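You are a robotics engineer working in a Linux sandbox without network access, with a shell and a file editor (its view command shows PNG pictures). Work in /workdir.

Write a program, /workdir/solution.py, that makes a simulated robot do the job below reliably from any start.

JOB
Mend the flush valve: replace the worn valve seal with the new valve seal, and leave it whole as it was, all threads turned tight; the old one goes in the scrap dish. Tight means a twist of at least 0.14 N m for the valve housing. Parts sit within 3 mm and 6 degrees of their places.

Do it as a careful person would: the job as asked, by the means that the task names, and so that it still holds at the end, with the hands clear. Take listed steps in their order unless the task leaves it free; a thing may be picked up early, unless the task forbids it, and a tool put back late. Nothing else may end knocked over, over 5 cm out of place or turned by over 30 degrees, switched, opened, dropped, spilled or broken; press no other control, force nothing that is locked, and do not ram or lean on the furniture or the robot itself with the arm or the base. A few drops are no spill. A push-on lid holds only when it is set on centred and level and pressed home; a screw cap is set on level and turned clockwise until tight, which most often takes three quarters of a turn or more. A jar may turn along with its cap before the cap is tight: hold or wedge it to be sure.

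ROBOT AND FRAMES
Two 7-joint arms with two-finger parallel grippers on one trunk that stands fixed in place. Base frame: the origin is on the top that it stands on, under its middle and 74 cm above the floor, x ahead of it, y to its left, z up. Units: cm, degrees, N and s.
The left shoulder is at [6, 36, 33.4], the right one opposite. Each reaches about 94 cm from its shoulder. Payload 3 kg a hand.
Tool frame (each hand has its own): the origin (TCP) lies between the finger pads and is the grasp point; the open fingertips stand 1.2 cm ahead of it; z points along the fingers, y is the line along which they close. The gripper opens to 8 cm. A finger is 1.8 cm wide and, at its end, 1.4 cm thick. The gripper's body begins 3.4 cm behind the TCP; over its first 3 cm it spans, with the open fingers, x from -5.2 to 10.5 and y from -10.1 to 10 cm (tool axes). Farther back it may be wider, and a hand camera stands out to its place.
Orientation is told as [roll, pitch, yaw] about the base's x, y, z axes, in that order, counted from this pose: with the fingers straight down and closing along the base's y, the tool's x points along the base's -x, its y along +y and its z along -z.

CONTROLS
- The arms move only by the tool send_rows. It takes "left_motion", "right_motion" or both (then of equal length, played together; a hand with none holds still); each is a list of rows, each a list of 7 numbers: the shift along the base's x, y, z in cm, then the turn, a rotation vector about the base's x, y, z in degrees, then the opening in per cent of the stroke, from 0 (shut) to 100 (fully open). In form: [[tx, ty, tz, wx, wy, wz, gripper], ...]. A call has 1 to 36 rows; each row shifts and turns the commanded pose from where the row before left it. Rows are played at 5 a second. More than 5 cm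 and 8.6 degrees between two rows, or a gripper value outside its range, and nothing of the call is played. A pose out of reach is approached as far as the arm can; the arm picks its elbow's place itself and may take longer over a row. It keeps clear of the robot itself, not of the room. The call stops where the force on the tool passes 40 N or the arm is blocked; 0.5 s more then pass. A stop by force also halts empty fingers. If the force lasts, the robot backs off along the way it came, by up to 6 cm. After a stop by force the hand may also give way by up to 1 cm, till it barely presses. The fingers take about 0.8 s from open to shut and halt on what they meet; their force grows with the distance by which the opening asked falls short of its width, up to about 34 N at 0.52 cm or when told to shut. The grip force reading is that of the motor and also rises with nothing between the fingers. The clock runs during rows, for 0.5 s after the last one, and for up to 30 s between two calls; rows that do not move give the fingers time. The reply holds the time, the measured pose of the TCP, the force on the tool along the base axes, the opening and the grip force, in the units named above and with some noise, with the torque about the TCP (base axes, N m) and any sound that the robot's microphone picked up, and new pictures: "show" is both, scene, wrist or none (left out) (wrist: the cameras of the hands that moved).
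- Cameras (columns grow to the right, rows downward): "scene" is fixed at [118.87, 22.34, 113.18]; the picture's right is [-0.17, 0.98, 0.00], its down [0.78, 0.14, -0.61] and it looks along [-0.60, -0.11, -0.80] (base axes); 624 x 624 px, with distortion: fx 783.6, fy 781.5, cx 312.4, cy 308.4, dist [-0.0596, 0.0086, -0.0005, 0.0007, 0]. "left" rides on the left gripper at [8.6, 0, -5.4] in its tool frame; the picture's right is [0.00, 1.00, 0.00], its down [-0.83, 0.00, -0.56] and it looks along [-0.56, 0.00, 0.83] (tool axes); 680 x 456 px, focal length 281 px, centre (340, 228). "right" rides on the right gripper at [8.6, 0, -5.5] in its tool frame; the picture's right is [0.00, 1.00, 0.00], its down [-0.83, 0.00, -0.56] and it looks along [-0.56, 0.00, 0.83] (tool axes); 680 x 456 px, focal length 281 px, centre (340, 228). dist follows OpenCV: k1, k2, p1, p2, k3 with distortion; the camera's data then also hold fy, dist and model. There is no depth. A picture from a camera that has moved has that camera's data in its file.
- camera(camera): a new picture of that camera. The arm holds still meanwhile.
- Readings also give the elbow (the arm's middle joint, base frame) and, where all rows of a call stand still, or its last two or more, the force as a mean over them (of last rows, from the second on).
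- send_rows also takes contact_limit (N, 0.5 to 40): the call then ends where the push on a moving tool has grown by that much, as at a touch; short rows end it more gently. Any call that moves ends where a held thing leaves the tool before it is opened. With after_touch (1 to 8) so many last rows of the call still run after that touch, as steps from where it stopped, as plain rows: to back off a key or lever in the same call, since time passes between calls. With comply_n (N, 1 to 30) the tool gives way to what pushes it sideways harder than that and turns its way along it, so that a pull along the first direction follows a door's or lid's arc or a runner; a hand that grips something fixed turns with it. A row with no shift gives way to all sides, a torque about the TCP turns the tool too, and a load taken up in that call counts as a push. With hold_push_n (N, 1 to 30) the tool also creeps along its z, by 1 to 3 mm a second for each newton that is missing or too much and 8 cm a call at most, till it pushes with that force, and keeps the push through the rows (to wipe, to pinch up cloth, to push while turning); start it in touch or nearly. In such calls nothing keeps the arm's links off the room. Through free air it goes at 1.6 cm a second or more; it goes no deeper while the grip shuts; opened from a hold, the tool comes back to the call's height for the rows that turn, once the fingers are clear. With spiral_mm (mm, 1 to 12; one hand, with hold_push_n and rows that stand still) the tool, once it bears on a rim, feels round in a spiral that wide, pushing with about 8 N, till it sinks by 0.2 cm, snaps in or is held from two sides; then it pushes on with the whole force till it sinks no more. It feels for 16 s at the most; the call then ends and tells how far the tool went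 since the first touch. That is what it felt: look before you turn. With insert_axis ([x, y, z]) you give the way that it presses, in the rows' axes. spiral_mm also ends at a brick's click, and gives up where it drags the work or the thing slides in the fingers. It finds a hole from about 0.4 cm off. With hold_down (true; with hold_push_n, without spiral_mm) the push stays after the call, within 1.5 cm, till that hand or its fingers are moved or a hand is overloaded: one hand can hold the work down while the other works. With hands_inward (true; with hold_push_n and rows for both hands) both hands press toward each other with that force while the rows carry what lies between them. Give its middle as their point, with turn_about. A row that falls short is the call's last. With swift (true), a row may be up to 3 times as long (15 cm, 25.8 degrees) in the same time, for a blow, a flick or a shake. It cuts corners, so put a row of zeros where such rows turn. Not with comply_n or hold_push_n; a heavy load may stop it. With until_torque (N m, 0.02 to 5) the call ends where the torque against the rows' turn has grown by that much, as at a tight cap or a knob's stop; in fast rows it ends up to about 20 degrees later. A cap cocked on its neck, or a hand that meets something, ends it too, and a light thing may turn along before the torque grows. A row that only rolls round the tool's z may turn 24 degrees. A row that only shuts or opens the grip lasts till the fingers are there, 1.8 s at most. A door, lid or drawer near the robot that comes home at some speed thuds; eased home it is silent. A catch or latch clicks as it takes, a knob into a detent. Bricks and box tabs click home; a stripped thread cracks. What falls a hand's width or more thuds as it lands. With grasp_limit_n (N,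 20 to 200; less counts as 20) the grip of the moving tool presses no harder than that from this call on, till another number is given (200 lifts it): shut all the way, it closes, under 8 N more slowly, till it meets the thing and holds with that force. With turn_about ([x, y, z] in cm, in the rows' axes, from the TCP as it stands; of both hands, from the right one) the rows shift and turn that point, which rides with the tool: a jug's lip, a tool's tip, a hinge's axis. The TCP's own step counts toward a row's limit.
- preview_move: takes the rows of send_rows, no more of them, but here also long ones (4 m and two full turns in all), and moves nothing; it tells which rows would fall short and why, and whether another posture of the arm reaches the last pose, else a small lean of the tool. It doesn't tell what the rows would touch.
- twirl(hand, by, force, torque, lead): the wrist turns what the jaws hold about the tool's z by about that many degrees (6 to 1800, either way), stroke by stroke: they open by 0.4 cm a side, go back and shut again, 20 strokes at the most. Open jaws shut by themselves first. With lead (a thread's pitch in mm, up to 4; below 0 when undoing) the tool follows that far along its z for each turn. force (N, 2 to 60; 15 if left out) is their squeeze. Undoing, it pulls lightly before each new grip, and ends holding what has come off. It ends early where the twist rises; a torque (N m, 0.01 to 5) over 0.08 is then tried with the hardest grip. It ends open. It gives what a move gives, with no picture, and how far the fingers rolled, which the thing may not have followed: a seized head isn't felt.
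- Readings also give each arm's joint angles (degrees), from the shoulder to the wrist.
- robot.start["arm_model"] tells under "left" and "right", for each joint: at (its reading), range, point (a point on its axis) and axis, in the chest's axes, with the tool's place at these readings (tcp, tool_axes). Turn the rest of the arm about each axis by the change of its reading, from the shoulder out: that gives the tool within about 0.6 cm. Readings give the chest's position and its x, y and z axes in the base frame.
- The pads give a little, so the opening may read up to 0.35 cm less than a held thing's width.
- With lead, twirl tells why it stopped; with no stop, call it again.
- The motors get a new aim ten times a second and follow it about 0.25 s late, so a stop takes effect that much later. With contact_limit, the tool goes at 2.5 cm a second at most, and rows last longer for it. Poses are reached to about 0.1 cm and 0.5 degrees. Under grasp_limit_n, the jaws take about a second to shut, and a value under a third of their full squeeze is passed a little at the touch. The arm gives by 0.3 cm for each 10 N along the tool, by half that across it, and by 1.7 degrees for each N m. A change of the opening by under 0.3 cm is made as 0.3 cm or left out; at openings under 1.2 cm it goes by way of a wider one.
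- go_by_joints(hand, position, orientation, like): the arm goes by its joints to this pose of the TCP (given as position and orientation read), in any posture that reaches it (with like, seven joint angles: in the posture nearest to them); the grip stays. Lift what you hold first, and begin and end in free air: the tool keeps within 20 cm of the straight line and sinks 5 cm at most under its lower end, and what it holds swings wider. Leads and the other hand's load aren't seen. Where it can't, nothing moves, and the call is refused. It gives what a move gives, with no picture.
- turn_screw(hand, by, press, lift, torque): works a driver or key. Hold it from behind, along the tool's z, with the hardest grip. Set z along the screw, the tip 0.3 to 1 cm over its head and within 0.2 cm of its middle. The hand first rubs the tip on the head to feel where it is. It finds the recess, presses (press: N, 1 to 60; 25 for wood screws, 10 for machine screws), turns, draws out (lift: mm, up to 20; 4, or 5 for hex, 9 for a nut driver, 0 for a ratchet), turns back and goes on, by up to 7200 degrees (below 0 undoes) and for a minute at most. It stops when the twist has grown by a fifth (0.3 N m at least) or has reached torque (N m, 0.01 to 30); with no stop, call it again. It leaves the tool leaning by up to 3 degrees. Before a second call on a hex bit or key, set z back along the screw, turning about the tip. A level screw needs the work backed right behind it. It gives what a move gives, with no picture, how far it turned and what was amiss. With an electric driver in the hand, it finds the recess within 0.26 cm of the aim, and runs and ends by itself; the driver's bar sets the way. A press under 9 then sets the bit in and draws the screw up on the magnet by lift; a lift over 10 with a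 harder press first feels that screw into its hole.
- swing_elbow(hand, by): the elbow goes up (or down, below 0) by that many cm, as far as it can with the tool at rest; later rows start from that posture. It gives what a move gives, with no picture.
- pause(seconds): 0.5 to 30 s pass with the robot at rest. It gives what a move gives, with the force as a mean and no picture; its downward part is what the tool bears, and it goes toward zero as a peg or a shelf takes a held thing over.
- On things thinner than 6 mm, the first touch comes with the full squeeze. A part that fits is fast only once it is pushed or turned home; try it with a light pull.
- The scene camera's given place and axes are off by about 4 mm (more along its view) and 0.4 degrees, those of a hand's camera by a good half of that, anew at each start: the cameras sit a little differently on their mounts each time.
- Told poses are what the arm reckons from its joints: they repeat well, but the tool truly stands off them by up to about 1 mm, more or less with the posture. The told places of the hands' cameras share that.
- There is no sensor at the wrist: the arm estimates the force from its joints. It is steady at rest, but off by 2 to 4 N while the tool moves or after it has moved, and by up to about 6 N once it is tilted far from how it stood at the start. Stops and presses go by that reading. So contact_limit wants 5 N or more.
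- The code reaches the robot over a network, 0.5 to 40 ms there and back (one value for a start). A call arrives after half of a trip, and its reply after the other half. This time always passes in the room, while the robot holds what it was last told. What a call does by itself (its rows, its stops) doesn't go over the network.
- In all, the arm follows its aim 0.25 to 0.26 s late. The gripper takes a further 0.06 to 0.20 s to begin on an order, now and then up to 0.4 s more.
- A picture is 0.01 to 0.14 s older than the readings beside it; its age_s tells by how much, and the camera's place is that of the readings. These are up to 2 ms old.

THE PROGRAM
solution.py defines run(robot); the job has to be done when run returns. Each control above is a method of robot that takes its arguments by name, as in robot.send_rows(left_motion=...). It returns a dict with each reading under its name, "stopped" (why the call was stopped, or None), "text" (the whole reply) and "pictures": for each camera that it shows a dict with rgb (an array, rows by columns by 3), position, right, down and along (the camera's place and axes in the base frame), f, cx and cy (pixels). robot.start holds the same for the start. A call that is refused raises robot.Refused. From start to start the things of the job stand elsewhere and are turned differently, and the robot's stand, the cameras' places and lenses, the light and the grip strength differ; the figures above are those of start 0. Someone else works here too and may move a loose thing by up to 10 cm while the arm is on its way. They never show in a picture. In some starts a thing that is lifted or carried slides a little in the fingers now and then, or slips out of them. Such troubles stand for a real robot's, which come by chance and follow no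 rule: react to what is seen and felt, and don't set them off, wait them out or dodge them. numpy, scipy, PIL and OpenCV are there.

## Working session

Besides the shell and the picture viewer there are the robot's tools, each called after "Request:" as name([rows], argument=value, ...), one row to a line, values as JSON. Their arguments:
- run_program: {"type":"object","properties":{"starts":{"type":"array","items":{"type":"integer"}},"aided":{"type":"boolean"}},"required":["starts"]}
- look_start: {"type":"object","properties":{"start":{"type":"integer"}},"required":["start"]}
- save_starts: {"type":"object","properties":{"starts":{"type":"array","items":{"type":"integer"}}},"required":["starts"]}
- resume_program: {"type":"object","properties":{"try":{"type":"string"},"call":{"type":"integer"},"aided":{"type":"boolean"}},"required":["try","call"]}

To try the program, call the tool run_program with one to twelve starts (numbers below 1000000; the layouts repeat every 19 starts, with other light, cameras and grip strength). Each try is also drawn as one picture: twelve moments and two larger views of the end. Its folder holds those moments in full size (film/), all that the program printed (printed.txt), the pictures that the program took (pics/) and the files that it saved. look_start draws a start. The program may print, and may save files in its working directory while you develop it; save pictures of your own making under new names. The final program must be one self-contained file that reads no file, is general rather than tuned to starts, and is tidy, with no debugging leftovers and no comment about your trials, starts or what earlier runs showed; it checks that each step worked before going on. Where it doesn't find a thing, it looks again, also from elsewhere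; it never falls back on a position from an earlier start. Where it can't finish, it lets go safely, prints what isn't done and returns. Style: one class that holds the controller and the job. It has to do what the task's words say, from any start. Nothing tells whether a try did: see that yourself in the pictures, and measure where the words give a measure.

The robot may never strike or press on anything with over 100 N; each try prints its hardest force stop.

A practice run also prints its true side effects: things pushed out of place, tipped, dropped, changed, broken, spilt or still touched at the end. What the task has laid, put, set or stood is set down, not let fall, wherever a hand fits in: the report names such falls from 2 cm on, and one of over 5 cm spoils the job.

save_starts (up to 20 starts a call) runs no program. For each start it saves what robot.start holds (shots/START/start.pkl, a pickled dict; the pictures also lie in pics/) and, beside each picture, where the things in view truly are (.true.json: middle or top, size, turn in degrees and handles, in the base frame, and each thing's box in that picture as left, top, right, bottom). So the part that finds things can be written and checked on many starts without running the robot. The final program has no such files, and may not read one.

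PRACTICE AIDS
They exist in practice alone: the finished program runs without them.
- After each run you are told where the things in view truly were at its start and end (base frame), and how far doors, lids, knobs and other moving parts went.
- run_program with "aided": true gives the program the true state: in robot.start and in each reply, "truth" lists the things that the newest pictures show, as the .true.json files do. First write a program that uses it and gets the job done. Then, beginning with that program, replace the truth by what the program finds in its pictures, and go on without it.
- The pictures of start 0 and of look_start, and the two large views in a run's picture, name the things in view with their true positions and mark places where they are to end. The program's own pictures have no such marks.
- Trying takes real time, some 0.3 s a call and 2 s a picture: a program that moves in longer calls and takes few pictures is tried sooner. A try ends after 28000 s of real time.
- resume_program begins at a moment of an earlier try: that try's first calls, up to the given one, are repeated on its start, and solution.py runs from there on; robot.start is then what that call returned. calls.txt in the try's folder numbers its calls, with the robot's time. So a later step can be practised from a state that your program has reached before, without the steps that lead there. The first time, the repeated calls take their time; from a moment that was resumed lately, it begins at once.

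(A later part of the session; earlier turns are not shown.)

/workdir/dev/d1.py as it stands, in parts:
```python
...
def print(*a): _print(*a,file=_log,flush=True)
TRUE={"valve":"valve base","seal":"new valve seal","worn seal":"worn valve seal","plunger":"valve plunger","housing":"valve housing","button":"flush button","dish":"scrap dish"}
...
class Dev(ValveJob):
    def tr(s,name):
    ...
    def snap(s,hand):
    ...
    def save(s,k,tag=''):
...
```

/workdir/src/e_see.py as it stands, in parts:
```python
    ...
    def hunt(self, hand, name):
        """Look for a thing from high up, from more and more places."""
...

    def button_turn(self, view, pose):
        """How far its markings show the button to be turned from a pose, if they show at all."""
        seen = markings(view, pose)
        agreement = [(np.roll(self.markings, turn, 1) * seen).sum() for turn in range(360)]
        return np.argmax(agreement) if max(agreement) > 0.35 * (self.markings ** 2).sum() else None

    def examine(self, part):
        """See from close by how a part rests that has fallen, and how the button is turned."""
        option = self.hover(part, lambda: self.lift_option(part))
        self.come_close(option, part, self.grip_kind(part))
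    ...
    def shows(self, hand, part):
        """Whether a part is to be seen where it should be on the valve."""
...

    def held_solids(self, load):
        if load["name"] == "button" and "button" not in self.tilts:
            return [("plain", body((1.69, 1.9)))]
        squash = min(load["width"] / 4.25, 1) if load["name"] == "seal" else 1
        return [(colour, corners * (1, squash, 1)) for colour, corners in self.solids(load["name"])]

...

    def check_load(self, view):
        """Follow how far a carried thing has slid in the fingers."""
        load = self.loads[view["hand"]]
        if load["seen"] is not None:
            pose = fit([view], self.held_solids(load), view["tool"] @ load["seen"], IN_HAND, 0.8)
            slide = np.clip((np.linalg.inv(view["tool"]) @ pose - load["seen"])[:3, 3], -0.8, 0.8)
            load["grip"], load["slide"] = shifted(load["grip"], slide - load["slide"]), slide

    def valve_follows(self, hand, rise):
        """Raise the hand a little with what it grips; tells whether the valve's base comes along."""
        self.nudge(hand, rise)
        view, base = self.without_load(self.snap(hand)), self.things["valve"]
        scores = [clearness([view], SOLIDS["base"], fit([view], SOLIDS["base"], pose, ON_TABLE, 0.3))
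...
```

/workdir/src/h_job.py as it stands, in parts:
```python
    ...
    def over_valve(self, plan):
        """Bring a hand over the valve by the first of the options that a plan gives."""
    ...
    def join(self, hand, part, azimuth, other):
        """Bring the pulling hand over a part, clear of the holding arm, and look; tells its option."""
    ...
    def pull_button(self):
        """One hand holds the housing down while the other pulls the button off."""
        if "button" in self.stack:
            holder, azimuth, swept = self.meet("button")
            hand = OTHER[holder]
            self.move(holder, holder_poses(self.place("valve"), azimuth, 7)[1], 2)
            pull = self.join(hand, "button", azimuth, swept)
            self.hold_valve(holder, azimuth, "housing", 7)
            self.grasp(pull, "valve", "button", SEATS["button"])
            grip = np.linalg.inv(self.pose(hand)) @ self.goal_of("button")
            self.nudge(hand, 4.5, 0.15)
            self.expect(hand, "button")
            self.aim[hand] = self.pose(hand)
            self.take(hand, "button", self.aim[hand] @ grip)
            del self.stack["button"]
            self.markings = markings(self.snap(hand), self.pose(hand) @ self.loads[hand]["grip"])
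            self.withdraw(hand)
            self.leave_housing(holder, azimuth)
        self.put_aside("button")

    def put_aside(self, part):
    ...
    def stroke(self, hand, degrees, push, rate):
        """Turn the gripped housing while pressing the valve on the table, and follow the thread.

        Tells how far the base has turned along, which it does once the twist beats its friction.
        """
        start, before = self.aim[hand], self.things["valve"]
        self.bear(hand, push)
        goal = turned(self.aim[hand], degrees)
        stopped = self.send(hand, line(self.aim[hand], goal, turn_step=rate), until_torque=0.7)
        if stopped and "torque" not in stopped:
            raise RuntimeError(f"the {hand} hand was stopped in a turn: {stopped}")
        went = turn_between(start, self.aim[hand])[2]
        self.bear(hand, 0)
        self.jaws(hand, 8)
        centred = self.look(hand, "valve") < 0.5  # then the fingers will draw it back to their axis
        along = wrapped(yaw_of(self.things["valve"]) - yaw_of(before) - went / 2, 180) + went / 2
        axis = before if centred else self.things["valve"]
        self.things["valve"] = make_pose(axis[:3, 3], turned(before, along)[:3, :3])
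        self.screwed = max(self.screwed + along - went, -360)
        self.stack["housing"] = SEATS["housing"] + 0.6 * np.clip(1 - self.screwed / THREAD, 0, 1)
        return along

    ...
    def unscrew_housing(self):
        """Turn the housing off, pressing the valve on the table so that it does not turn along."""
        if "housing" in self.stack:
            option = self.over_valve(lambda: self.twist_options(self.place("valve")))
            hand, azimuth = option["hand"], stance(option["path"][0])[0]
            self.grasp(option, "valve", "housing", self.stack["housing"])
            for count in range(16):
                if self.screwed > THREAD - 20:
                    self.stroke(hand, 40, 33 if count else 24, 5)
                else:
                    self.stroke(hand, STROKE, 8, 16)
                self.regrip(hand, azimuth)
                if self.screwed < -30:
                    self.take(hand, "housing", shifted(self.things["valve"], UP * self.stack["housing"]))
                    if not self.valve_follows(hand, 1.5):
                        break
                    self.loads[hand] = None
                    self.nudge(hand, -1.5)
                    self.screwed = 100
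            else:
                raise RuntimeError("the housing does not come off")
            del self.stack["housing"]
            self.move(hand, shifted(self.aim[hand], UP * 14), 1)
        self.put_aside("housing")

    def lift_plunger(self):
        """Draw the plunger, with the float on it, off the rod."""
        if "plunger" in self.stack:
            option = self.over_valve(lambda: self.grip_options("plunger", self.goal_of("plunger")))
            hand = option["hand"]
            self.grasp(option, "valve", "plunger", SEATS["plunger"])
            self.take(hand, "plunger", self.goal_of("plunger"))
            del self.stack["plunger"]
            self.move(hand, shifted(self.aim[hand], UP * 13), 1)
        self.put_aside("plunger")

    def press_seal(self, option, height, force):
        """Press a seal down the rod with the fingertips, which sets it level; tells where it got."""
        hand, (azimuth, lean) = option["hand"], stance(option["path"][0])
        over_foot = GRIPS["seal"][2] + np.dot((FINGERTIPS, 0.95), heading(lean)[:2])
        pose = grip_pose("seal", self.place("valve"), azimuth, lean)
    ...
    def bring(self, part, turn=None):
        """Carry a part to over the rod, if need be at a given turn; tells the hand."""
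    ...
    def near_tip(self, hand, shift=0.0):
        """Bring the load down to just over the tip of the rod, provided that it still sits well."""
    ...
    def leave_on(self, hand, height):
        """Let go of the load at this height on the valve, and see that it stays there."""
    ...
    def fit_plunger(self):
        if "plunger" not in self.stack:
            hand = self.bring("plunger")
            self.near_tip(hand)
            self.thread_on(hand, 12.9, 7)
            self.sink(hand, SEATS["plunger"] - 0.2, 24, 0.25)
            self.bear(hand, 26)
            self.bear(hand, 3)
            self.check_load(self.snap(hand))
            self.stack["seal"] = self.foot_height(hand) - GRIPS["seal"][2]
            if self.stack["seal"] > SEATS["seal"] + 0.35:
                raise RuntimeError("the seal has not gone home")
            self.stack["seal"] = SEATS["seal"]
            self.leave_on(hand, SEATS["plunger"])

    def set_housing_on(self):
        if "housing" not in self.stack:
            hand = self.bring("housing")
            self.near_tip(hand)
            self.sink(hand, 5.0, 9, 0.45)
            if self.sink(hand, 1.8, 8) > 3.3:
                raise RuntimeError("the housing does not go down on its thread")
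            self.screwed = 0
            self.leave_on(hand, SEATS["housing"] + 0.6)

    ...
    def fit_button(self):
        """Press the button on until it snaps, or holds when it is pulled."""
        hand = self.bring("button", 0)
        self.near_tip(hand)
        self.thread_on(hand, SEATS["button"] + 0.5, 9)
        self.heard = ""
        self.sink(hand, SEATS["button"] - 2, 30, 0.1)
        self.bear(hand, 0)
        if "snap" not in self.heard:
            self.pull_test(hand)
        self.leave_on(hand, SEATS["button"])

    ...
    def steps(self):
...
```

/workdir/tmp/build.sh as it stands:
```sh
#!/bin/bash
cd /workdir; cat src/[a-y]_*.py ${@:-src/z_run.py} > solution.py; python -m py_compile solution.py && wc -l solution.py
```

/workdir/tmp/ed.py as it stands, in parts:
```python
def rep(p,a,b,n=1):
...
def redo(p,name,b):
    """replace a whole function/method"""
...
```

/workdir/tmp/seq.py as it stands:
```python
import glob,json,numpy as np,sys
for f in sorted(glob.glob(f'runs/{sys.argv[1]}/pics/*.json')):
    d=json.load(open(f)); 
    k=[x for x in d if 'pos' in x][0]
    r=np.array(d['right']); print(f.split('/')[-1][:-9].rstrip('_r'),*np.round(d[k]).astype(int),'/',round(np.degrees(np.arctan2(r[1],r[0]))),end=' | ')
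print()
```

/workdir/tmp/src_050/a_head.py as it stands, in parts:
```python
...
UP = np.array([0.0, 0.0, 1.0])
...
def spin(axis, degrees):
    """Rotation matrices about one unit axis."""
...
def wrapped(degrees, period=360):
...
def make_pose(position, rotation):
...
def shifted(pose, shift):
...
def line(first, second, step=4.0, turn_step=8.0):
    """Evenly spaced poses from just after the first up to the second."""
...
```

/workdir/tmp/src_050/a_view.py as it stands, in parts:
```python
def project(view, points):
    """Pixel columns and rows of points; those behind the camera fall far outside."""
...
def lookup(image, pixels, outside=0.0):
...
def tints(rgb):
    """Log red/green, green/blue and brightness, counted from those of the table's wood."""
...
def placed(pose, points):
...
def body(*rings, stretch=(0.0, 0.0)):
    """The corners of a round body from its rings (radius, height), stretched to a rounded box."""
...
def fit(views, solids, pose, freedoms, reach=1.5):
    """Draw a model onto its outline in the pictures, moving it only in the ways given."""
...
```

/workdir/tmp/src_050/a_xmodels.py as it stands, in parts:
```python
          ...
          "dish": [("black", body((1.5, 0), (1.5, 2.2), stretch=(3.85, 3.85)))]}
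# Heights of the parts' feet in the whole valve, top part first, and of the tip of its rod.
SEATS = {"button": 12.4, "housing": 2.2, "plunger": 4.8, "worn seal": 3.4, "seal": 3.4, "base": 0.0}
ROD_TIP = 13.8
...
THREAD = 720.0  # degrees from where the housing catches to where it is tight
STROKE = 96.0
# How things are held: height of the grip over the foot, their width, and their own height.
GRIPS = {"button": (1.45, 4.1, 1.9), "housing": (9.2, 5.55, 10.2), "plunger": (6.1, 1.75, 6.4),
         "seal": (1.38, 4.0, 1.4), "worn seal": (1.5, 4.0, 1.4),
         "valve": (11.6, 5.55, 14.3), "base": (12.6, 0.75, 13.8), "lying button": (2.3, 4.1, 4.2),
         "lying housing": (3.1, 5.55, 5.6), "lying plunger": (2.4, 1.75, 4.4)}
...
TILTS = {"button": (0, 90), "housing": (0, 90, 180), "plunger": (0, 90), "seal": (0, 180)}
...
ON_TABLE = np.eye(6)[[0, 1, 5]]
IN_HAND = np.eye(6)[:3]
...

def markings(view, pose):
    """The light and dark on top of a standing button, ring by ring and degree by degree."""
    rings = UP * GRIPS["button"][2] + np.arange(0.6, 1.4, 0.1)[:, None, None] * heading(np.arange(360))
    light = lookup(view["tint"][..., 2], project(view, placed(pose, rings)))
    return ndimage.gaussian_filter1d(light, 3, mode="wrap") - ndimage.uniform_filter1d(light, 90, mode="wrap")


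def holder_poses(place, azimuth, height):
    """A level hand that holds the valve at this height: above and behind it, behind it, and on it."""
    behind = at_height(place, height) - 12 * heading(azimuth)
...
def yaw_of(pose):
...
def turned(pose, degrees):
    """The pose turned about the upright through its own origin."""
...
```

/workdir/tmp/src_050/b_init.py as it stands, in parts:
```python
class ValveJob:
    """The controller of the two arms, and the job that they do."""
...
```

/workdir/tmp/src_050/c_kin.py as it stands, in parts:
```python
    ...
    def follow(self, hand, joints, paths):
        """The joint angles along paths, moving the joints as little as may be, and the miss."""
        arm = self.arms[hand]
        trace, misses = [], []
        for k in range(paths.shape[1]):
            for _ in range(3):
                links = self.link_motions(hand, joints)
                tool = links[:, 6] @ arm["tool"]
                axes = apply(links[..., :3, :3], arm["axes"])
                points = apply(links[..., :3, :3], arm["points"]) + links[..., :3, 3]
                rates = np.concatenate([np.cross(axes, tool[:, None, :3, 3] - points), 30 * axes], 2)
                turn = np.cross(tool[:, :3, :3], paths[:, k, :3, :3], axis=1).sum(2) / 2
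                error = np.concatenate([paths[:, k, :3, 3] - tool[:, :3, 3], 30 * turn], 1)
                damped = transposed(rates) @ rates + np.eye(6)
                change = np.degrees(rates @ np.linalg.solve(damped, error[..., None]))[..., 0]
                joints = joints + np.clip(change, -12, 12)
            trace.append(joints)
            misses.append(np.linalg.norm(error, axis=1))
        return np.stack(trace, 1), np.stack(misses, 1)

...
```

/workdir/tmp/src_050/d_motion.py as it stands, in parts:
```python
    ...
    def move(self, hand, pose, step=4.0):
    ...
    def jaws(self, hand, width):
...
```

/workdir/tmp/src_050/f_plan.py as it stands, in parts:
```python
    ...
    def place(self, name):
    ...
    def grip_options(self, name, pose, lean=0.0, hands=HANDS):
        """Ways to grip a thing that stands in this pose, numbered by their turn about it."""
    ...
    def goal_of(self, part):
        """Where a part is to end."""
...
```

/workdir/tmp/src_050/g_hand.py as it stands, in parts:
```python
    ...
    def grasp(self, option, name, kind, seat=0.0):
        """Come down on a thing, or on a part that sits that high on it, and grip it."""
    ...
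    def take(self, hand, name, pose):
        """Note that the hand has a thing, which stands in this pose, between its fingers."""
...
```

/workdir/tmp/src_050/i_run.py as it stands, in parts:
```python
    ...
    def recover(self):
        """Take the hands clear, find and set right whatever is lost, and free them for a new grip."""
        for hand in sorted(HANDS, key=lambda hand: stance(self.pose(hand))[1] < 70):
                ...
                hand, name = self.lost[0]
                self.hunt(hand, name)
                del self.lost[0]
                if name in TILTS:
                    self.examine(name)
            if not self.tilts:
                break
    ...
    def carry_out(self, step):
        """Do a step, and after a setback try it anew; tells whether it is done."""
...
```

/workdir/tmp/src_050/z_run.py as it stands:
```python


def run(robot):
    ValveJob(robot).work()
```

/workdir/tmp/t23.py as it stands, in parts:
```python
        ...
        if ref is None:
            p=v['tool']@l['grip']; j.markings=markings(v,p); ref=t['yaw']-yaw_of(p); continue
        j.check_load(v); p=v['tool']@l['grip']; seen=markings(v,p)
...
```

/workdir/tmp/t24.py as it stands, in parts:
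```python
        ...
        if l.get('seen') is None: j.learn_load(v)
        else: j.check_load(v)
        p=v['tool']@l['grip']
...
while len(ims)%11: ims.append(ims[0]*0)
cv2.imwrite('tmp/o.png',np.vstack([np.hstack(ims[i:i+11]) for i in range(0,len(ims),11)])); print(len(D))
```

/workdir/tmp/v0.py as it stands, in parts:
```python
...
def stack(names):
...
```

```bash
cd /workdir; python3 - <<'E'
import sys; sys.path.insert(0,'tmp')
from ed import *
redo('a_xmodels','markings','''
def markings(view, pose):
    """A square picture, from straight above, of the dark print on a standing button."""
    x, y = np.meshgrid(*[np.linspace(-2, 2, 101)] * 2)
    face = np.stack([x, y, np.full_like(x, GRIPS["button"][2])], -1)
    light = lookup(view["tint"][..., 2], project(view, placed(pose, face))).astype(np.float32)
    narrow = cv2.getStructuringElement(cv2.MORPH_ELLIPSE, (25, 25))  # shadows are wider than this
    return cv2.morphologyEx(light, cv2.MORPH_BLACKHAT, narrow) * (np.hypot(x, y) < 1.48)
''')
redo('e_see','button_turn','''
    def button_turn(self, view, pose):
        """How far its markings show the button to be turned from a pose, if they show at all."""
        seen, agreement = markings(view, pose), []
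        for turn in range(360):
            known = cv2.warpAffine(self.markings, cv2.getRotationMatrix2D((50, 50), -turn, 1), seen.shape)
            agreement.append(cv2.matchTemplate(seen, known[6:-6, 6:-6], cv2.TM_CCOEFF_NORMED).max())
        return np.argmax(agreement) if max(agreement) > 0.5 else None
''')
redo('e_see','check_load','''
    def check_load(self, view):
        """Follow how far a carried thing has slid in the fingers, and how far the button has turned."""
        load = self.loads[view["hand"]]
        if load["seen"] is not None:
            pose = fit([view], self.held_solids(load), view["tool"] @ load["seen"], IN_HAND, 0.8)
            slide = np.clip((np.linalg.inv(view["tool"]) @ pose - load["seen"])[:3, 3], -0.8, 0.8)
            load["grip"], load["slide"] = shifted(load["grip"], slide - load["slide"]), slide
            if load["name"] == "button":
                turn = self.button_turn(view, view["tool"] @ load["grip"]) or 0
                load["grip"] = load["grip"] @ turned(np.eye(4), turn)
''')
rep('h_job','''        hand = self.bring("button", 0)
        self.near_tip(hand)
''','''        for _ in range(3):
            hand = self.bring("button", 0)
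            if abs(yaw_of(np.linalg.inv(self.things["valve"]) @ self.pose(hand) @ self.loads[hand]["grip"])) < 2:
                break
        self.near_tip(hand)
''')
rep('h_job','"""Press the button on until it snaps, or holds when it is pulled."""','"""Press the button on, turned as it sat, until it snaps or holds when it is pulled."""')
E
grep -n "button" runs/049_start65/log.txt | grep spot | head -12; grep -n "spot.* button 3" runs/04[4-9]*/log.txt | cut -c1-150
```

```text
47:  spot#60 button 23 [ 51.15 -10.04   0.  ] 0.0 err [0.15 0.16 0.  ] yaw 55.0 tilt 0
48:  spot#60 button 23 [ 50.88 -10.05   0.  ] 3.6 err [-0.12  0.15  0.  ] yaw 55.0 tilt 0
49:  spot#60 button 23 [ 51.15 -10.04   0.  ] 3.6 err [0.15 0.16 0.  ] yaw 55.0 tilt 0
51:  spot#63 button 2 [50.94 -9.95  0.  ] 3.6 err [-0.06  0.25  0.  ] yaw 55.0 tilt 0
54:  spot#66 button 3 [50.95 -9.93  0.  ] 3.6 err [-0.05  0.27  0.  ] yaw 55.0 tilt 0
55:  spot#66 button 3 NOT FOUND (array([ 51. , -10.2,   0. ]), 55.0, 0)
56:  spot#66 button 3 [50.95 -9.93  0.  ] 3.6 err [-0.05  0.27  0.  ] yaw 55.0 tilt 0
535:  spot#536 button 2 [ 50.9  -10.17   0.  ] 54.6 err [-0.1   0.03  0.  ] yaw 55.0 tilt 0
538:  spot#539 button 2 [ 50.85 -10.14   0.  ] 54.6 err [-0.15  0.06  0.  ] yaw 55.0 tilt 0
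runs/046_start54/log.txt:28:  spot#331 button 3 [49.51  3.48  0.  ] 140.0 err [ 0.01 -0.02  0.  ] yaw 120.0 tilt 180
runs/046_start54/log.txt:29:  spot#331 button 3 NOT FOUND (array([49.5,  3.5,  0. ]), 120.0, 180)
runs/046_start54/log.txt:30:  spot#331 button 3 [49.51  3.48  0.  ] 140.0 err [ 0.01 -0.02  0.  ] yaw 120.0 tilt 180
runs/046_start54/log.txt:104:  spot#408 button 3 [ 62.82 -29.93   0.  ] 95.3 err [0.02 0.07 0.  ] yaw -12.0 tilt 0
runs/046_start54/log.txt:105:  spot#408 button 3 NOT FOUND (array([ 62.8, -30. ,   0. ]), -12.0, 0)
runs/046_start54/log.txt:106:  spot#408 button 3 [ 62.82 -29.93   0.  ] 95.3 err [0.02 0.07 0.  ] yaw -12.0 tilt 0
runs/049_start65/log.txt:54:  spot#66 button 3 [50.95 -9.93  0.  ] 3.6 err [-0.05  0.27  0.  ] yaw 55.0 tilt 0
runs/049_start65/log.txt:55:  spot#66 button 3 NOT FOUND (array([ 51. , -10.2,   0. ]), 55.0, 0)
runs/049_start65/log.txt:56:  spot#66 button 3 [50.95 -9.93  0.  ] 3.6 err [-0.05  0.27  0.  ] yaw 55.0 tilt 0
```

```bash
cd /workdir; grep -n -B4 "has lost the\|Setback.*left the tool" runs/*/log.txt | cut -c1-200; grep -l "lost the\|left the tool" runs/*/printed.txt; python3 tmp/seq.py 050_start80; python3 tmp/seq.py 048_start65
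```

```text
runs/031_start14/log.txt-195-   .185 311s l 5  p[48.57, -3.86, 6.98] o[-16.5, 90.0, 58.5] f[-3.0, -6.6, -0.7] tz0.03 w2.73 
runs/031_start14/log.txt-196-   .186 314s l 11 {'contact_limit': 8} p[47.41, -8.2, 7.03] o[-15.2, 90.0, 59.8] f[-0.5, -6.3, -2.6] tz-0.08 w2.73 
runs/031_start14/log.txt-197-   .187 315s l 2  p[47.43, -8.19, 7.03] o[-7.8, 90.0, 67.2] f[0.2, -6.6, -2.6] tz-0.11 w0.73 
runs/031_start14/log.txt-198-   .188 323s r 36  p[47.36, -9.04, 16.93] o[0.2, 45.1, -84.8] f[2.0, -3.1, 1.1] tz0.2 w0.3 stopped in row 36 (right hand): the held thing left the tool; the commanded pose
runs/031_start14/log.txt:199:Setback: the right hand was stopped at its work: stopped in row 36 (right hand): the held thing left the tool; the commanded pose is now the measured one
--
runs/031_start7/log.txt-198-   .188 321s l 11 {'contact_limit': 8} p[49.7, -16.92, 7.01] o[178.4, 90.0, -136.6] f[0.3, 2.6, 1.8] tz-0.11 w2.74 
runs/031_start7/log.txt-199-   .189 322s l 2  p[49.69, -16.91, 7.01] o[-162.9, 90.0, -118.0] f[0.0, 3.0, 2.4] tz-0.15 w0.76 
runs/031_start7/log.txt-200-   .190 330s r 36  p[49.06, -17.73, 16.24] o[0.2, 44.3, -135.0] f[5.7, 1.6, -22.4] tz-0.32 w4.28 
runs/031_start7/log.txt-201-   .191 332s r 6  p[49.09, -17.52, 18.02] o[0.0, 44.7, -134.9] f[-0.9, 3.5, 3.5] tz-0.49 w1.19 stopped in row 6 (right hand): the held thing left the tool; the commanded po
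runs/031_start7/log.txt:202:Setback: the right hand was stopped at its work: stopped in row 6 (right hand): the held thing left the tool; the commanded pose is now the measured one
--
runs/038_start41/log.txt-329-   .313 549s l 2  p[37.53, -25.4, 1.42] o[0.1, 0.2, -15.0] f[0.8, 0.2, -0.1] tz0.03 w3.6 
runs/038_start41/log.txt-330-  learn#314 seal [ 38.03 -25.57  -0.  ] up [ 0. -0.] err [-0.17  0.03 -0.  ] yaw 30 95.0 tilt 0
runs/038_start41/log.txt-331-   .315 551s l 7  p[37.47, -25.41, 13.36] o[0.1, 0.3, -15.0] f[-1.4, 0.7, 1.1] tz0.14 w3.6 
runs/038_start41/log.txt-332-   .316 553s l 16  p[45.47, -14.84, 26.0] o[0.0, -0.1, -12.3] f[-0.3, -0.2, 1.2] tz0.21 w0.0 heard: thud, thud stopped in row 8 (left hand): the held thing left the tool; 
runs/038_start41/log.txt:333:Setback: the left hand has lost the seal
--
runs/038_start55/log.txt-291-   .273 451s l 3 {'contact_limit': 7} p[58.41, 49.58, 6.1] o[0.1, -0.1, -30.1] f[-1.4, 0.3, 0.5] tz-0.01 w3.98 
runs/038_start55/log.txt-292-   .274 452s l 2  p[58.41, 49.58, 6.09] o[0.1, -0.1, -30.6] f[-1.4, 0.0, 0.7] tz0.01 w1.68 
runs/038_start55/log.txt-293-  learn#275 plunger [58.43 49.51  0.  ] up [-0. -0.] err [-0.07  0.01  0.  ] yaw 180 -180.0 tilt 0
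runs/038_start55/log.txt-294-   .276 454s l 8  p[58.4, 49.52, 18.08] o[0.1, -0.1, -30.6] f[-0.9, 1.5, -0.2] tz-0.19 w0.0 heard: thud stopped in row 8 (left hand): the held thing left the tool; the com
runs/038_start55/log.txt:295:Setback: the left hand has lost the plunger
--
runs/049_start65/log.txt-39-   .51 79s r 9  p[58.94, -1.25, 6.99] o[-0.9, 89.9, -60.6] f[3.6, 0.7, 3.3] tz0.47 w8.0 
runs/049_start65/log.txt-40-   .52 82s r 10  p[58.93, -1.27, 18.95] o[4.6, 89.9, -55.1] f[2.9, 0.1, 2.9] tz0.34 w8.0 
runs/049_start65/log.txt-41-   .53 88s r 30  p[25.03, -66.02, 45.96] o[0.1, -0.3, -14.8] f[1.3, -1.4, 1.8] tz0.03 w8.0 
runs/049_start65/log.txt-42-   .55 94s l 13  p[51.04, -10.46, 13.52] o[0.0, -0.5, -115.6] f[0.5, 0.2, -0.5] tz0.18 w0.0 heard: thud stopped in row 13 (left hand): the held thing left the tool; the com
runs/049_start65/log.txt:43:Setback: the left hand has lost the button
runs/048_start65/printed.txt
runs/050_start80/printed.txt
runs/050_start84/printed.txt
000 42 30 33 / 90 | 000 46 -25 34 / 90 | 000_s 112 22 75 / 107 | 008 22 -12 55 / 150 | 012 55 -9 53 / 180 | 015 51 -46 53 / 165 | 021 20 7 55 / 105 | 025 52 2 53 / 135 | 028 49 39 53 / 135 | 035 49 -20 31 / 30 | 040 41 4 28 / -10 | 049 42 4 23 / -10 | 057 42 4 24 / -10 | 058 42 4 24 / -10 | 061 42 4 26 / -10 | 071 55 11 19 / 26 | 078 55 11 19 / 26 | 082 38 4 33 / 15 | 085 38 4 22 / 15 | 100 33 0 17 / 55 | 109 32 -8 17 / 112 | 118 32 -8 17 / 111 | 127 32 -8 17 / 111 | 136 32 -8 17 / 111 | 145 32 -8 17 / 111 | 156 32 -8 17 / 111 | 165 32 -8 17 / 111 | 173 32 -8 17 / 111 | 178 38 3 17 / 15 | 180 38 4 19 / 15 | 185 53 1 27 / 17 | 191 53 1 27 / 17 | 194 41 4 29 / -2 | 198 40 4 22 / -2 | 203 41 4 16 / -2 | 208 68 16 23 / 29 | 214 68 17 23 / 29 | 220 40 -22 31 / 0 | 223 40 -6 32 / -180 | 226 40 -7 27 / -180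 | 268 65 25 22 / 164 | 269 65 25 22 / 164 | 276 65 26 24 / 164 | 282 19 -6 19 / -15 | 285 19 -6 10 / -15 | 291 19 -6 7 / -15 | 295 32 -7 25 / 104 | 302 32 -6 22 / 104 | 322 32 -7 19 / 104 | 326 32 -7 24 / 104 | 327 32 -7 24 / 104 | 332 41 -14 30 / -174 | 344 64 11 23 / 75 | 347 64 11 15 / 75 | 352 64 11 12 / 75 | 357 37 3 30 / 21 | 360 42 -18 24 / -45 | 366 42 -18 24 / -45 | 369 42 -18 23 / -45 | 372 42 -18 15 / -45 | 378 42 -18 11 / -45 | 387 40 -23 53 / -75 | 390 43 -18 23 / -45 | 393 43 -19 15 / -45 | 397 43 -18 23 / -45 | 400 43 -18 15 / -45 | 406 43 -19 12 / -45 | 410 39 4 30 / 6 | 420 39 4 16 / 6 | 424 39 4 24 / 6 | 425 39 4 24 / 6 | 428 49 -1 27 / 45 | 431 49 -1 19 / 45 | 436 50 -1 15 / 45 | 440 37 3 33 / 21 | 451 37 3 24 / 21 | 452 37 3 24 / 21 | 455 36 3 33 / 30 | 458 36 3 22 / 30 | 471 36 3 17 / 30 | 482 36 3 17 / 30 | 491 36 3 17 / 30 | 500 36 3 17 / 30 | 509 36 3 17 / 30 | 517 36 3 17 / 30 | 527 36 3 17 / 30 | 536 32 -5 17 / 89 | 544 32 -6 17 / 96 | 549 50 1 19 / 105 | 552 50 1 10 / 105 | 557 50 1 7 / 106 | 561 34 1 25 / 48 | 572 34 1 24 / 48 | 573 34 1 24 / 48 | 577 32 -3 29 / 78 | 580 32 -3 23 / 78 | 588 32 -6 29 / 100 | 594 32 -6 29 / 100 | 
000 41 41 41 / 90 | 000 60 -6 34 / 90 | 000_s 32 -61 71 / -12 | 008 22 -12 55 / 150 | 012 55 -9 53 / 180 | 015 51 -46 53 / 165 | 021 22 12 55 / 30 | 025 55 9 53 / 0 | 028 51 46 53 / 15 | 035 62 -6 31 / 30 | 040 51 17 28 / 10 | 049 51 17 23 / 10 | 057 51 17 24 / 10 | 058 51 17 24 / 10 | 060 51 17 24 / 10 | 065 51 17 24 / 10 | 075 50 -3 19 / 5 | 082 50 -3 19 / 5 | 089 54 0 33 / -165 | 092 54 0 22 / -165 | 105 59 3 17 / -125 | 116 60 11 17 / -69 | 126 60 11 17 / -69 | 135 60 11 17 / -69 | 144 60 11 17 / -69 | 153 60 11 17 / -69 | 163 60 11 17 / -69 | 172 60 11 17 / -69 | 181 60 11 17 / -69 | 185 54 0 17 / -165 | 187 54 0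 19 / -165 | 192 76 2 27 / -149 | 198 77 1 27 / -149 | 204 52 0 30 / 179 | 207 52 0 22 / 179 | 212 52 0 16 / 179 | 217 29 -8 24 / -165 | 223 29 -8 24 / -165 | 228 43 -7 31 / -30 | 231 51 7 32 / 130 | 234 50 7 27 / 130 | 272 43 -7 31 / -30 | 276 50 7 32 / 130 | 287 50 6 27 / 130 | 327 62 25 23 / 173 | 328 62 25 23 / 173 | 334 63 26 24 / 173 | 337 19 -8 19 / 30 | 340 19 -7 10 / 30 | 345 19 -7 7 / 30 | 354 44 12 25 / 59 | 361 45 13 22 / 59 | 377 44 12 20 / 59 | 380 44 12 24 / 59 | 381 44 12 24 / 59 | 384 45 13 30 / 56 | 400 29 -8 24 / -165 | 403 29 -8 15 / -165 | 408 29 -8 12 / -165 | 412 51 -1 29 / 176 | 426 51 -1 16 / 176 | 430 51 -1 25 / 176 | 431 51 -1 25 / 176 | 436 70 17 26 / 15 | 439 70 17 19 / 15 | 445 70 17 15 / 15 | 449 58 13 33 / -49 | 459 59 13 24 / -49 | 460 59 13 24 / -49 | 466 54 -1 33 / -165 | 469 54 -1 22 / -165 | 485 54 -1 17 / -165 | 495 54 -1 17 / -165 | 504 54 -1 17 / -165 | 514 54 -1 17 / -165 | 524 54 -1 17 / -165 | 532 54 -1 17 / -165 | 541 54 -1 17 / -165 | 549 60 5 17 / -110 | 560 60 6 17 / -99 | 564 55 -19 19 / -150 | 567 55 -20 10 / -150 | 572 55 -20 7 / -150 | 576 55 -1 25 / -162 | 587 54 0 24 / -162 | 588 54 0 24 / -162 | 
```

```bash
cd /workdir; cat src/a_view.py; cat dev/x1.py; ls dev
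```

```text
def project(view, points):
    """Pixel columns and rows of points; those behind the camera fall far outside."""
    local = (points - view["camera"][:3, 3]) @ view["camera"][:3, :3]
    depth = local[..., 2:]
    pixels = view["f"] * local[..., :2] / np.maximum(depth, 0.5) + view["centre"]
    return np.where(depth > 0.5, pixels, -1e4)


def lookup(image, pixels, outside=0.0):
    flat = pixels.reshape(-1, 2).T[::-1]
    return ndimage.map_coordinates(image, flat, order=1, cval=outside).reshape(pixels.shape[:-1])


def tints(rgb):
    """Log red/green, green/blue and brightness, counted from those of the table's wood."""
    logs = np.log(cv2.GaussianBlur(rgb.astype(np.float32), (0, 0), 0.7) + 6)
    tint = logs @ np.array([[1, 0, 0.5], [-1, 1, 0.3], [0, -1, 0.2]], np.float32)
    sample = tint[::2, ::2].reshape(-1, 3)
    counts, reds, yellows = np.histogram2d(sample[:, 0], sample[:, 1], 40, [(0, 0.4), (0.1, 0.5)])
    counts = ndimage.gaussian_filter(counts, 1.5) * np.exp(15 * yellows[:-1])
    red, yellow = np.unravel_index(counts.argmax(), counts.shape)
    wood = np.abs(sample[:, :2] - (reds[red], yellows[yellow])).max(1) < 0.05
    return tint - np.median(sample[wood] if wood.any() else sample, axis=0)


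def likeness(view, colour):
    """How like the colour each pixel is, from 0 to 1; "plain" is all but thin dark lines."""
    if colour not in view and colour == "plain":
        lines = cv2.morphologyEx(view["tint"][..., 2], cv2.MORPH_BLACKHAT, np.ones((9, 9), np.uint8))
        view[colour] = 1 - np.minimum(lines / 0.35, 1)
    elif colour not in view:
        middle, spread = np.array(COLOURS[colour], np.float32)
        view[colour] = 1 / (1 + (((np.maximum(view["tint"], -1.3) - middle) / spread) ** 2).sum(2) ** 2)
    return view[colour]


def placed(pose, points):
    return points @ pose[:3, :3].T + pose[:3, 3]


def body(*rings, stretch=(0.0, 0.0)):
    """The corners of a round body from its rings (radius, height), stretched to a rounded box."""
    around = heading(np.arange(5.0, 360.0, 10.0))
    return np.concatenate([radius * around + np.sign(around) * (*stretch, 0) + z * UP for radius, z in rings])


def box(xs, ys, zs):
    return np.array(list(itertools.product(xs, ys, zs)))


def finger_solids(width):
    """The pads and the fingers behind them, in the tool frame."""
    pad = box((-0.95, 0.95), (0, 0.86), (-0.45, 0.95))
    link = np.vstack([box((-0.95, 0.95), (0.86, 1.3), (-0.45, 0.95)), box((-1.1, 1.1), (1.5, 2.5), (-3.4, -2))])
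    return [(corners + SIDEWAYS * width / 2) * (1, side, 1) for corners in (pad, link) for side in (1, -1)]


def cover(mask, view, points):
    pixels = project(view, points)
    if pixels.min() > -1e4:
        cv2.fillConvexPoly(mask, cv2.convexHull(np.round(pixels).astype(np.int32)), 1)


def outlines(view, solids, pose):
    """For each coloured solid: the points of its outline that are in sight, and their ways out.

    Solids come top first, so that each may hide those that follow.
    """
    hidden = view["hidden"].copy()
    for colour, corners in solids:
        pixels = project(view, placed(pose, corners))
        if colour and pixels.min() > -1e4:
            order = cv2.convexHull(pixels.astype(np.float32), returnPoints=False)[:, 0]
            order = np.append(order, order[0])
            sides = np.diff(pixels[order], axis=0)
            lengths = np.linalg.norm(sides, axis=1) + 1e-9
            along = np.append(0, np.cumsum(lengths))
            side, part = np.divmod(np.interp((np.arange(OUTLINE_POINTS) + 0.5) / OUTLINE_POINTS,
                                             along / along[-1], np.arange(len(along))), 1)
            side, part = side.astype(int), part[:, None]
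            points = (1 - part) * corners[order[side]] + part * corners[order[side + 1]]
            normals = sides[side, ::-1] * (1, -1) / lengths[side, None]
            spots = project(view, placed(pose, points))[:, None] + normals[:, None] * [[-3], [0], [3]]
            seen = lookup(hidden, spots, 1).max(1) == 0
            yield colour, points[seen], normals[seen]
        cover(hidden, view, placed(pose, corners))


def small_motion(change):
    """A shift and a turn; a unit of turn moves what is 5 cm from the axis by 1 cm."""
    return make_pose(change[..., :3], Rotation.from_rotvec(change[..., 3:] / 5).as_matrix())


def fit(views, solids, pose, freedoms, reach=1.5):
    """Draw a model onto its outline in the pictures, moving it only in the ways given."""
    nudges = small_motion(0.01 * np.asarray(freedoms, float))
    steps = np.linspace(-2, 2, 21)
    middles = (steps[1:] + steps[:-1]) / 2
    for span in np.append(np.geomspace(reach, 0.1, 7), [0.1] * 3):
        system, pull = np.eye(len(nudges)) * 0.3, np.zeros(len(nudges))
        for view in views:
            scale = view["f"] / np.linalg.norm(pose[:3, 3] - view["camera"][:3, 3])
            radius = max(span * scale, 1.6)
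            for colour, points, normals in outlines(view, solids, pose):
                pixels = project(view, placed(pose, points))
                across = pixels[:, None] + radius * steps[:, None] * normals[:, None]
                drops = np.maximum(-np.diff(lookup(likeness(view, colour), across, np.nan)), 0)
                drops = np.nan_to_num(drops) * np.exp(-middles ** 2 / 2)
                weights = drops.sum(1)
                offsets = radius * (drops @ middles) / (weights + 1e-6)
                rates = np.array([((project(view, placed(pose @ nudge, points)) - pixels) * normals).sum(1)
                                  for nudge in nudges]) / 0.01
                system += (rates * weights ** 2 / radius ** 2) @ rates.T
                pull += (rates * weights ** 2 / radius ** 2) @ offsets
        pose = pose @ small_motion(np.linalg.solve(system, pull) @ freedoms)
    return pose


def match(view, solids, pose):
    """How clearly the outline of each colour shows where the model has it, from 0 to 1."""
    contrasts = {colour: [] for colour, _ in solids if colour}
    for colour, points, normals in outlines(view, solids, pose):
        pixels, image = project(view, placed(pose, points)), likeness(view, colour)
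        contrasts[colour].extend(lookup(image, pixels - 3 * normals) - lookup(image, pixels + 3 * normals))
    return {colour: np.sum(values) / max(len(values), OUTLINE_POINTS / 3) for colour, values in contrasts.items()}


def clearness(views, solids, pose):
    return np.mean([list(match(view, solids, pose).values()) for view in views])


def search(views, solids, guess, radius):
    """The pose in which a model on the table best shows within a radius of a guess, and how well."""
    offsets = np.arange(-radius, radius + 0.1, 0.8)
    grid = guess[:3, 3] + box(offsets, offsets, (0,))
    shares = np.zeros((len(views), len(grid)))
    coloured = [(colour, corners) for colour, corners in solids if colour]
    for (share, view), (colour, corners) in itertools.product(zip(shares, views), coloured):
        middle = (corners.min(0) + corners.max(0)) / 2
        inner = middle + (corners[::7] - middle) * (0.5, 0.5, 0.7)
        image = likeness(view, colour) * (view["hidden"] == 0)
        share += lookup(image, project(view, grid[:, None] + inner)).mean(1) / len(coloured)
    scores = np.sort(shares, 0)[-2:].mean(0).reshape(len(offsets), -1)
    scores = ndimage.gaussian_filter(scores, 1.2) - 0.8 * ndimage.gaussian_filter(scores, 8)
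    peaks = np.flatnonzero((scores == ndimage.maximum_filter(scores, 5)) & (scores > 0.5 * scores.max()))
    angular = any(np.ptp(np.hypot(*corners[:36, :2].T)) > 0.1 for _, corners in solids)
    freedoms, middle = ON_TABLE[:2 + angular], at_height(middle, 0)
    turns = spin(UP, np.arange(8 if np.linalg.norm(middle) > 0.3 else 1 + 3 * angular) * 45)
    turns = make_pose(middle - turns @ middle, turns)
    seeds = [(views[-2:], guess)]
    for peak in peaks[np.argsort(-scores.ravel()[peaks])][:5]:
        best = [views[i] for i in np.argsort(-shares[:, peak])[:2]]
        seeds += [(best, shifted(turn, grid[peak])) for turn in turns]
    for _ in range(1 + 2 * (len(turns) == 8)):  # the ends of a thing on its side are hard to tell apart
        fits = [(best, fit(best, solids, pose, freedoms)) for best, pose in seeds]
        best, pose = max(fits, key=lambda found: clearness(found[0], solids, found[1]))
        seeds = [(best, pose @ turn) for turn in turns]
    pose = fit(best, solids, pose, freedoms, 0.7)
    return pose, clearness(best, solids, pose)
def main(j):
    d=pickle.load(open('/workdir/runs/038_start41/full_r316.pkl','rb')); d.pop('robot'); d.pop('reading'); j.__dict__.update(d); j.robot.n=316
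    print(j.lost,j.loads,j.stack)
    for k in range(3):
        try:
            if j.attempt(j.recover): break
        except Exception: print(traceback.format_exc()); return
        finally: print('AFTER',j.tilts,j.lost,*[(n,j.things.get(n,np.eye(4))[:3,3],j.tr(n)) for n in ('seal',)])
    j.save(6); print(j.carry_out(j.fit_seal)); j.save(7); print(j.carry_out(j.fit_plunger)); j.save(8)
    j.robot.camera(camera='scene')
d1.py
e1.py
e10.py
e11.py
e12.py
e13.py
e14.py
e15.py
e16.py
e17.py
e2.py
e3.py
e4.py
e5.py
e6.py
e7.py
e8.py
e9.py
kin.py
s1.py
x1.py
xlib.py
```

```bash
cd /workdir; python3 - <<'E'
import sys; sys.path.insert(0,'tmp')
from ed import *
rep('a_xmodels','''# Heights of the parts' feet in the whole valve''','''BUTTON_RING = [("plain", body((1.69, 1.9)))]  # the circle that is printed on the button
# Heights of the parts' feet in the whole valve''')
redo('a_xmodels','markings','''
def markings(view, pose):
    """A square picture, from straight above, of the dark print on a standing button."""
    x, y = np.meshgrid(*[np.linspace(-2, 2, 101)] * 2)
    face = placed(fit([view], BUTTON_RING, pose, ON_TABLE[:2], 0.5), np.stack([x, y, 0 * x + GRIPS["button"][2]], -1))
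    light = lookup(view["tint"][..., 2], project(view, face)).astype(np.float32)
    narrow = cv2.getStructuringElement(cv2.MORPH_ELLIPSE, (25, 25))  # shadows are wider than this
    return cv2.morphologyEx(light, cv2.MORPH_BLACKHAT, narrow) * (np.hypot(x, y) < 1.48)
''')
rep('e_see','''            return [("plain", body((1.69, 1.9)))]''','''            return BUTTON_RING''')
rep('h_job','''            self.markings = markings(self.snap(hand), self.pose(hand) @ self.loads[hand]["grip"])
''','')
rep('h_job','''            grip = np.linalg.inv(self.pose(hand)) @ self.goal_of("button")
''','''            if self.markings is None:
                self.markings = markings(self.snap(hand), self.goal_of("button"))
            grip = np.linalg.inv(self.pose(hand)) @ self.goal_of("button")
''')
rep('h_job','''            del self.stack["housing"]
''','''            del self.stack["housing"]
            self.screwed = 0
''')
rep('h_job','''                raise RuntimeError("the housing does not go down on its thread")
            self.screwed = 0
''','''                raise RuntimeError("the housing does not go down on its thread")
''')
redo('h_job','lift_plunger','''
    def lift_plunger(self):
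        """Draw the plunger, with the float on it, off the rod."""
        def seated():
            return shifted(self.things["valve"], UP * self.stack["plunger"])

        if "plunger" in self.stack:
            option = self.over_valve(lambda: self.grip_options("plunger", seated()))
            hand = option["hand"]
            self.grasp(option, "valve", "plunger", self.stack["plunger"])
            self.take(hand, "plunger", seated())
            rise = ROD_TIP + 4 - self.stack.pop("plunger")
            self.move(hand, shifted(self.aim[hand], UP * rise), 1)
        self.put_aside("plunger")
''')
rep('h_job','''        if "plunger" not in self.stack:
            hand = self.bring("plunger")
''','''        if self.stack.get("plunger") != SEATS["plunger"]:
            self.lift_plunger()  # should it have dropped on the rod
            hand = self.bring("plunger")
''')
rep('h_job','''        for _ in range(3):
            hand = self.bring("button", 0)
''','''        self.pull_button()  # should it have dropped on the rod
        for _ in range(3):
            hand = self.bring("button", 0)
''')
rep('e_see','''    def held_solids(self, load):''','''    def caught_on_rod(self, hand, part):
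        """Whether a part that was lost over the valve has dropped onto it, which is then noted."""
        seal_top = self.stack.get("seal", SEATS["seal"]) + GRIPS["seal"][2]
        rests = {"button": SEATS["button"], "housing": SEATS["housing"] + THREAD_RISE, "plunger": seal_top}
        if part not in rests or np.linalg.norm((self.place(part) - self.place("valve"))[:2]) > 2:
            return False
        self.stack[part] = rests[part]
        caught = self.shows(hand, part)
        del (self.things if caught else self.stack)[part]
        return caught

    def held_solids(self, load):''')
rep('a_xmodels','''STROKE = 96.0''','''THREAD_RISE = 0.6  # how much higher it sits before that turn
STROKE = 96.0''')
rep('h_job','SEATS["housing"] + 0.6 * np.clip','SEATS["housing"] + THREAD_RISE * np.clip')
rep('h_job','self.leave_on(hand, SEATS["housing"] + 0.6)','self.leave_on(hand, SEATS["housing"] + THREAD_RISE)')
rep('i_run','''                self.hunt(hand, name)
                del self.lost[0]
                if name in TILTS:
''','''                if not self.caught_on_rod(hand, name):
                    self.hunt(hand, name)
                del self.lost[0]
                if name in TILTS and name in self.things:
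''')
E
cat > dev/x2.py <<'E'

class X(Dev):
    PLAN={2:('housing',lambda z:z>7),3:('plunger',lambda z:z>9),7:('plunger',lambda z:z<13.1),8:('housing',lambda z:z<8),10:('button',lambda z:z<13.5)}
    def slip(s,h,rise):
        print('STAGED SLIP',s.step); s.opening[h]=100; Dev.send(s,h,s.aim[h][None].repeat(3,0)); Dev.send(s,h,line(s.aim[h],shifted(s.aim[h],UP*rise),1)); s.jaws(h,0)
    def nudge(s,h,rise,step=.25):
        if s.step==1 and rise==4.5 and 1 not in s.did:
            s.did.add(1); super().nudge(h,1.2,step); return s.slip(h,3.3)
        return super().nudge(h,rise,step)
    def send(s,h,poses,**o):
        l=s.loads[h]
        if l and s.step in s.PLAN and s.step not in s.did and l['name']==s.PLAN[s.step][0] and 'valve' in s.things:
            for k,p in enumerate(poses):
                f=(p@l['grip'])[:3,3]
                if np.linalg.norm(f[:2]-s.place('valve')[:2])<1 and s.PLAN[s.step][1](f[2]):
                    s.did.add(s.step); super().send(h,poses[:k+1],**o); s.slip(h,3)
        return super().send(h,poses,**o)
def main(j):
    j.__class__=X; j.did=set()
    for k,(title,step) in enumerate(j.steps()):
        if k<getattr(j,'step',0): continue
        j.save(k); print('STEP',k,title,'call',j.robot.n,'t',j.reading['clock'])
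        try: ok=j.carry_out(step)
        except Exception: print(traceback.format_exc()); ok=False
        if not ok: _print('FAILED',title); print('FAILED',title); break
    for c in ('scene','left','right'): j.robot.camera(camera=c)
    print('END',*[(n,*j.tr(n)) for n in TRUE if j.tr(n)])
E
cat > tmp/t26.py <<'E'
exec(open('tmp/t18.py').read().split("if __name__=='__main__':\n  for d in sorted(glob.glob('runs/03[")[0])
import time
j=ValveJob.__new__(ValveJob); j.tilts={}
rng=np.random.default_rng(0)
for d in sorted(glob.glob('runs/049*')+glob.glob('runs/038*')+glob.glob('runs/046*')):
    ref=None; out=[]
    for f in sorted(glob.glob(d+'/v*.pkl')):
        v=pickle.load(open(f,'rb')); t=v['truth'].get('flush button')
        if not t or 'foot_top_z' not in t: continue
        c=np.array([*t['centre'][:2],t['foot_top_z'][0]]); dist=np.linalg.norm(v['tool'][:3,3]-c)
        if dist>5.5 or np.linalg.norm((v['tool'][:3,3]-c)[:2])>1.5: continue
        v['tint']=tints(v['rgb']); a=rng.uniform(0,360)
        p=make_pose(c+rng.normal(0,.12,3)*(1,1,.5),spin(UP,a))
        if ref is None:
            if dist>2.5: continue
            j.markings=markings(v,p); ref=t['yaw']-a; continue
        t0=time.time(); k=j.button_turn(v,p)
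        out.append(f"{f[-7:-4]}({dist:.0f},t{t['tilt']}):"+('None' if k is None else f"{wrapped(t['yaw']-a-ref-k):.1f}"))
    print(d[5:],' '.join(out))
print(time.time()-t0)
E
python3 tmp/t26.py; tmp/build.sh dev/d1.py dev/x2.py; awk 'length>120' src/*.py
```

```text
038_start24 068(5,t0):77.1 074(1,t0):79.1 080(1,t0):78.0 493(5,t0):79.6 498(1,t0):79.2 501(1,t0):80.0 519(5,t0):79.1 529(1,t0):78.9
038_start37 047(5,t0):None 053(1,t0):-96.6 059(1,t0):-96.1 447(5,t0):179.3 452(1,t0):-89.5 455(2,t0):178.5 472(5,t0):-98.6 479(1,t0):None
038_start38 041(2,t0):0.1 440(5,t0):-0.2 445(1,t0):-0.4 448(2,t0):0.3 468(5,t0):-0.4 475(1,t0):-0.2
038_start39 041(1,t1):0.1 475(5,t0):0.2 480(1,t0):0.4 483(1,t0):1.2
038_start41 041(2,t1):-0.8 516(5,t0):-0.0 521(1,t0):-0.6 524(1,t0):-0.0 540(5,t0):-0.2 547(1,t0):178.6
038_start42 041(1,t0):0.1
038_start44 042(1,t0):1.3 423(5,t0):1.0 428(1,t0):1.3 431(1,t0):0.5 453(5,t0):0.7 460(1,t0):0.4
038_start45 041(1,t0):-0.4 439(5,t0):-0.6 444(1,t0):-0.4 447(1,t0):-1.1
038_start48 041(1,t0):0.4 417(5,t0):-0.2 422(1,t0):0.8 425(1,t0):0.0
038_start51 041(2,t0):0.7
038_start54 041(1,t0):0.7 464(5,t0):0.5 469(1,t0):-0.0 472(1,t0):1.1
038_start55 041(1,t0):0.3 420(5,t0):0.5 425(1,t0):-0.3 428(1,t0):-0.6
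046_start54 391(2,t0):-126.8 408(5,t0):-137.5
049_start62 082(5,t0):-0.0 088(1,t0):-0.1 089(1,t0):-0.4 091(1,t0):0.5 101(1,t0):0.1 624(5,t0):-0.1 629(2,t0):0.1 633(1,t0):-0.0 653(5,t0):0.1 665(1,t0):0.9
049_start65 048(1,t0):-0.5 050(1,t0):0.5 066(5,t0):-0.2 539(5,t0):-0.4 544(1,t0):-0.4 548(1,t0):-0.0 565(5,t0):0.2 573(1,t0):-1.1
049_start75 061(5,t0):0.7 067(1,t0):-0.3 068(1,t0):-0.4 070(1,t0):-1.5 077(1,t0):-0.5 492(5,t0):-1.1 497(1,t0):-1.3 501(1,t0):-1.4 519(5,t0):-0.0 527(1,t0):-1.2
0.2195882797241211
1995 solution.py
```

```bash
cd /workdir; cat > tmp/t27.py <<'E'
exec(open('tmp/t18.py').read().split("if __name__=='__main__':\n  for d in sorted(glob.glob('runs/03[")[0])
rng=np.random.default_rng(1); ims=[]
for d in ('runs/038_start24','runs/038_start37','runs/038_start41'):
    for f in sorted(glob.glob(d+'/v*.pkl')):
        v=pickle.load(open(f,'rb')); t=v['truth'].get('flush button')
        if not t or 'foot_top_z' not in t: continue
        c=np.array([*t['centre'][:2],t['foot_top_z'][0]]); dist=np.linalg.norm(v['tool'][:3,3]-c)
        if dist>5.5 or np.linalg.norm((v['tool'][:3,3]-c)[:2])>1.5: continue
        v['tint']=tints(v['rgb']); p=make_pose(c,spin(UP,t['yaw']))
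        m=markings(v,p); im=cv2.cvtColor(cv2.resize(np.clip(m*300,0,255).astype(np.uint8),(130,130)),cv2.COLOR_GRAY2BGR)
        im=np.vstack([im,cv2.resize(v['rgb'][:,112:568,::-1],(130,130))])
        cv2.putText(im,d[-2:]+' '+f[-7:-4]+f' {dist:.1f}',(0,10),0,.4,(0,255,0),1); ims.append(im)
while len(ims)%10: ims.append(ims[0]*0)
cv2.imwrite('tmp/o.png',np.vstack([np.hstack(ims[i:i+10]) for i in range(0,len(ims),10)]))
E
python3 tmp/t27.py
```

```text
(no output)
```

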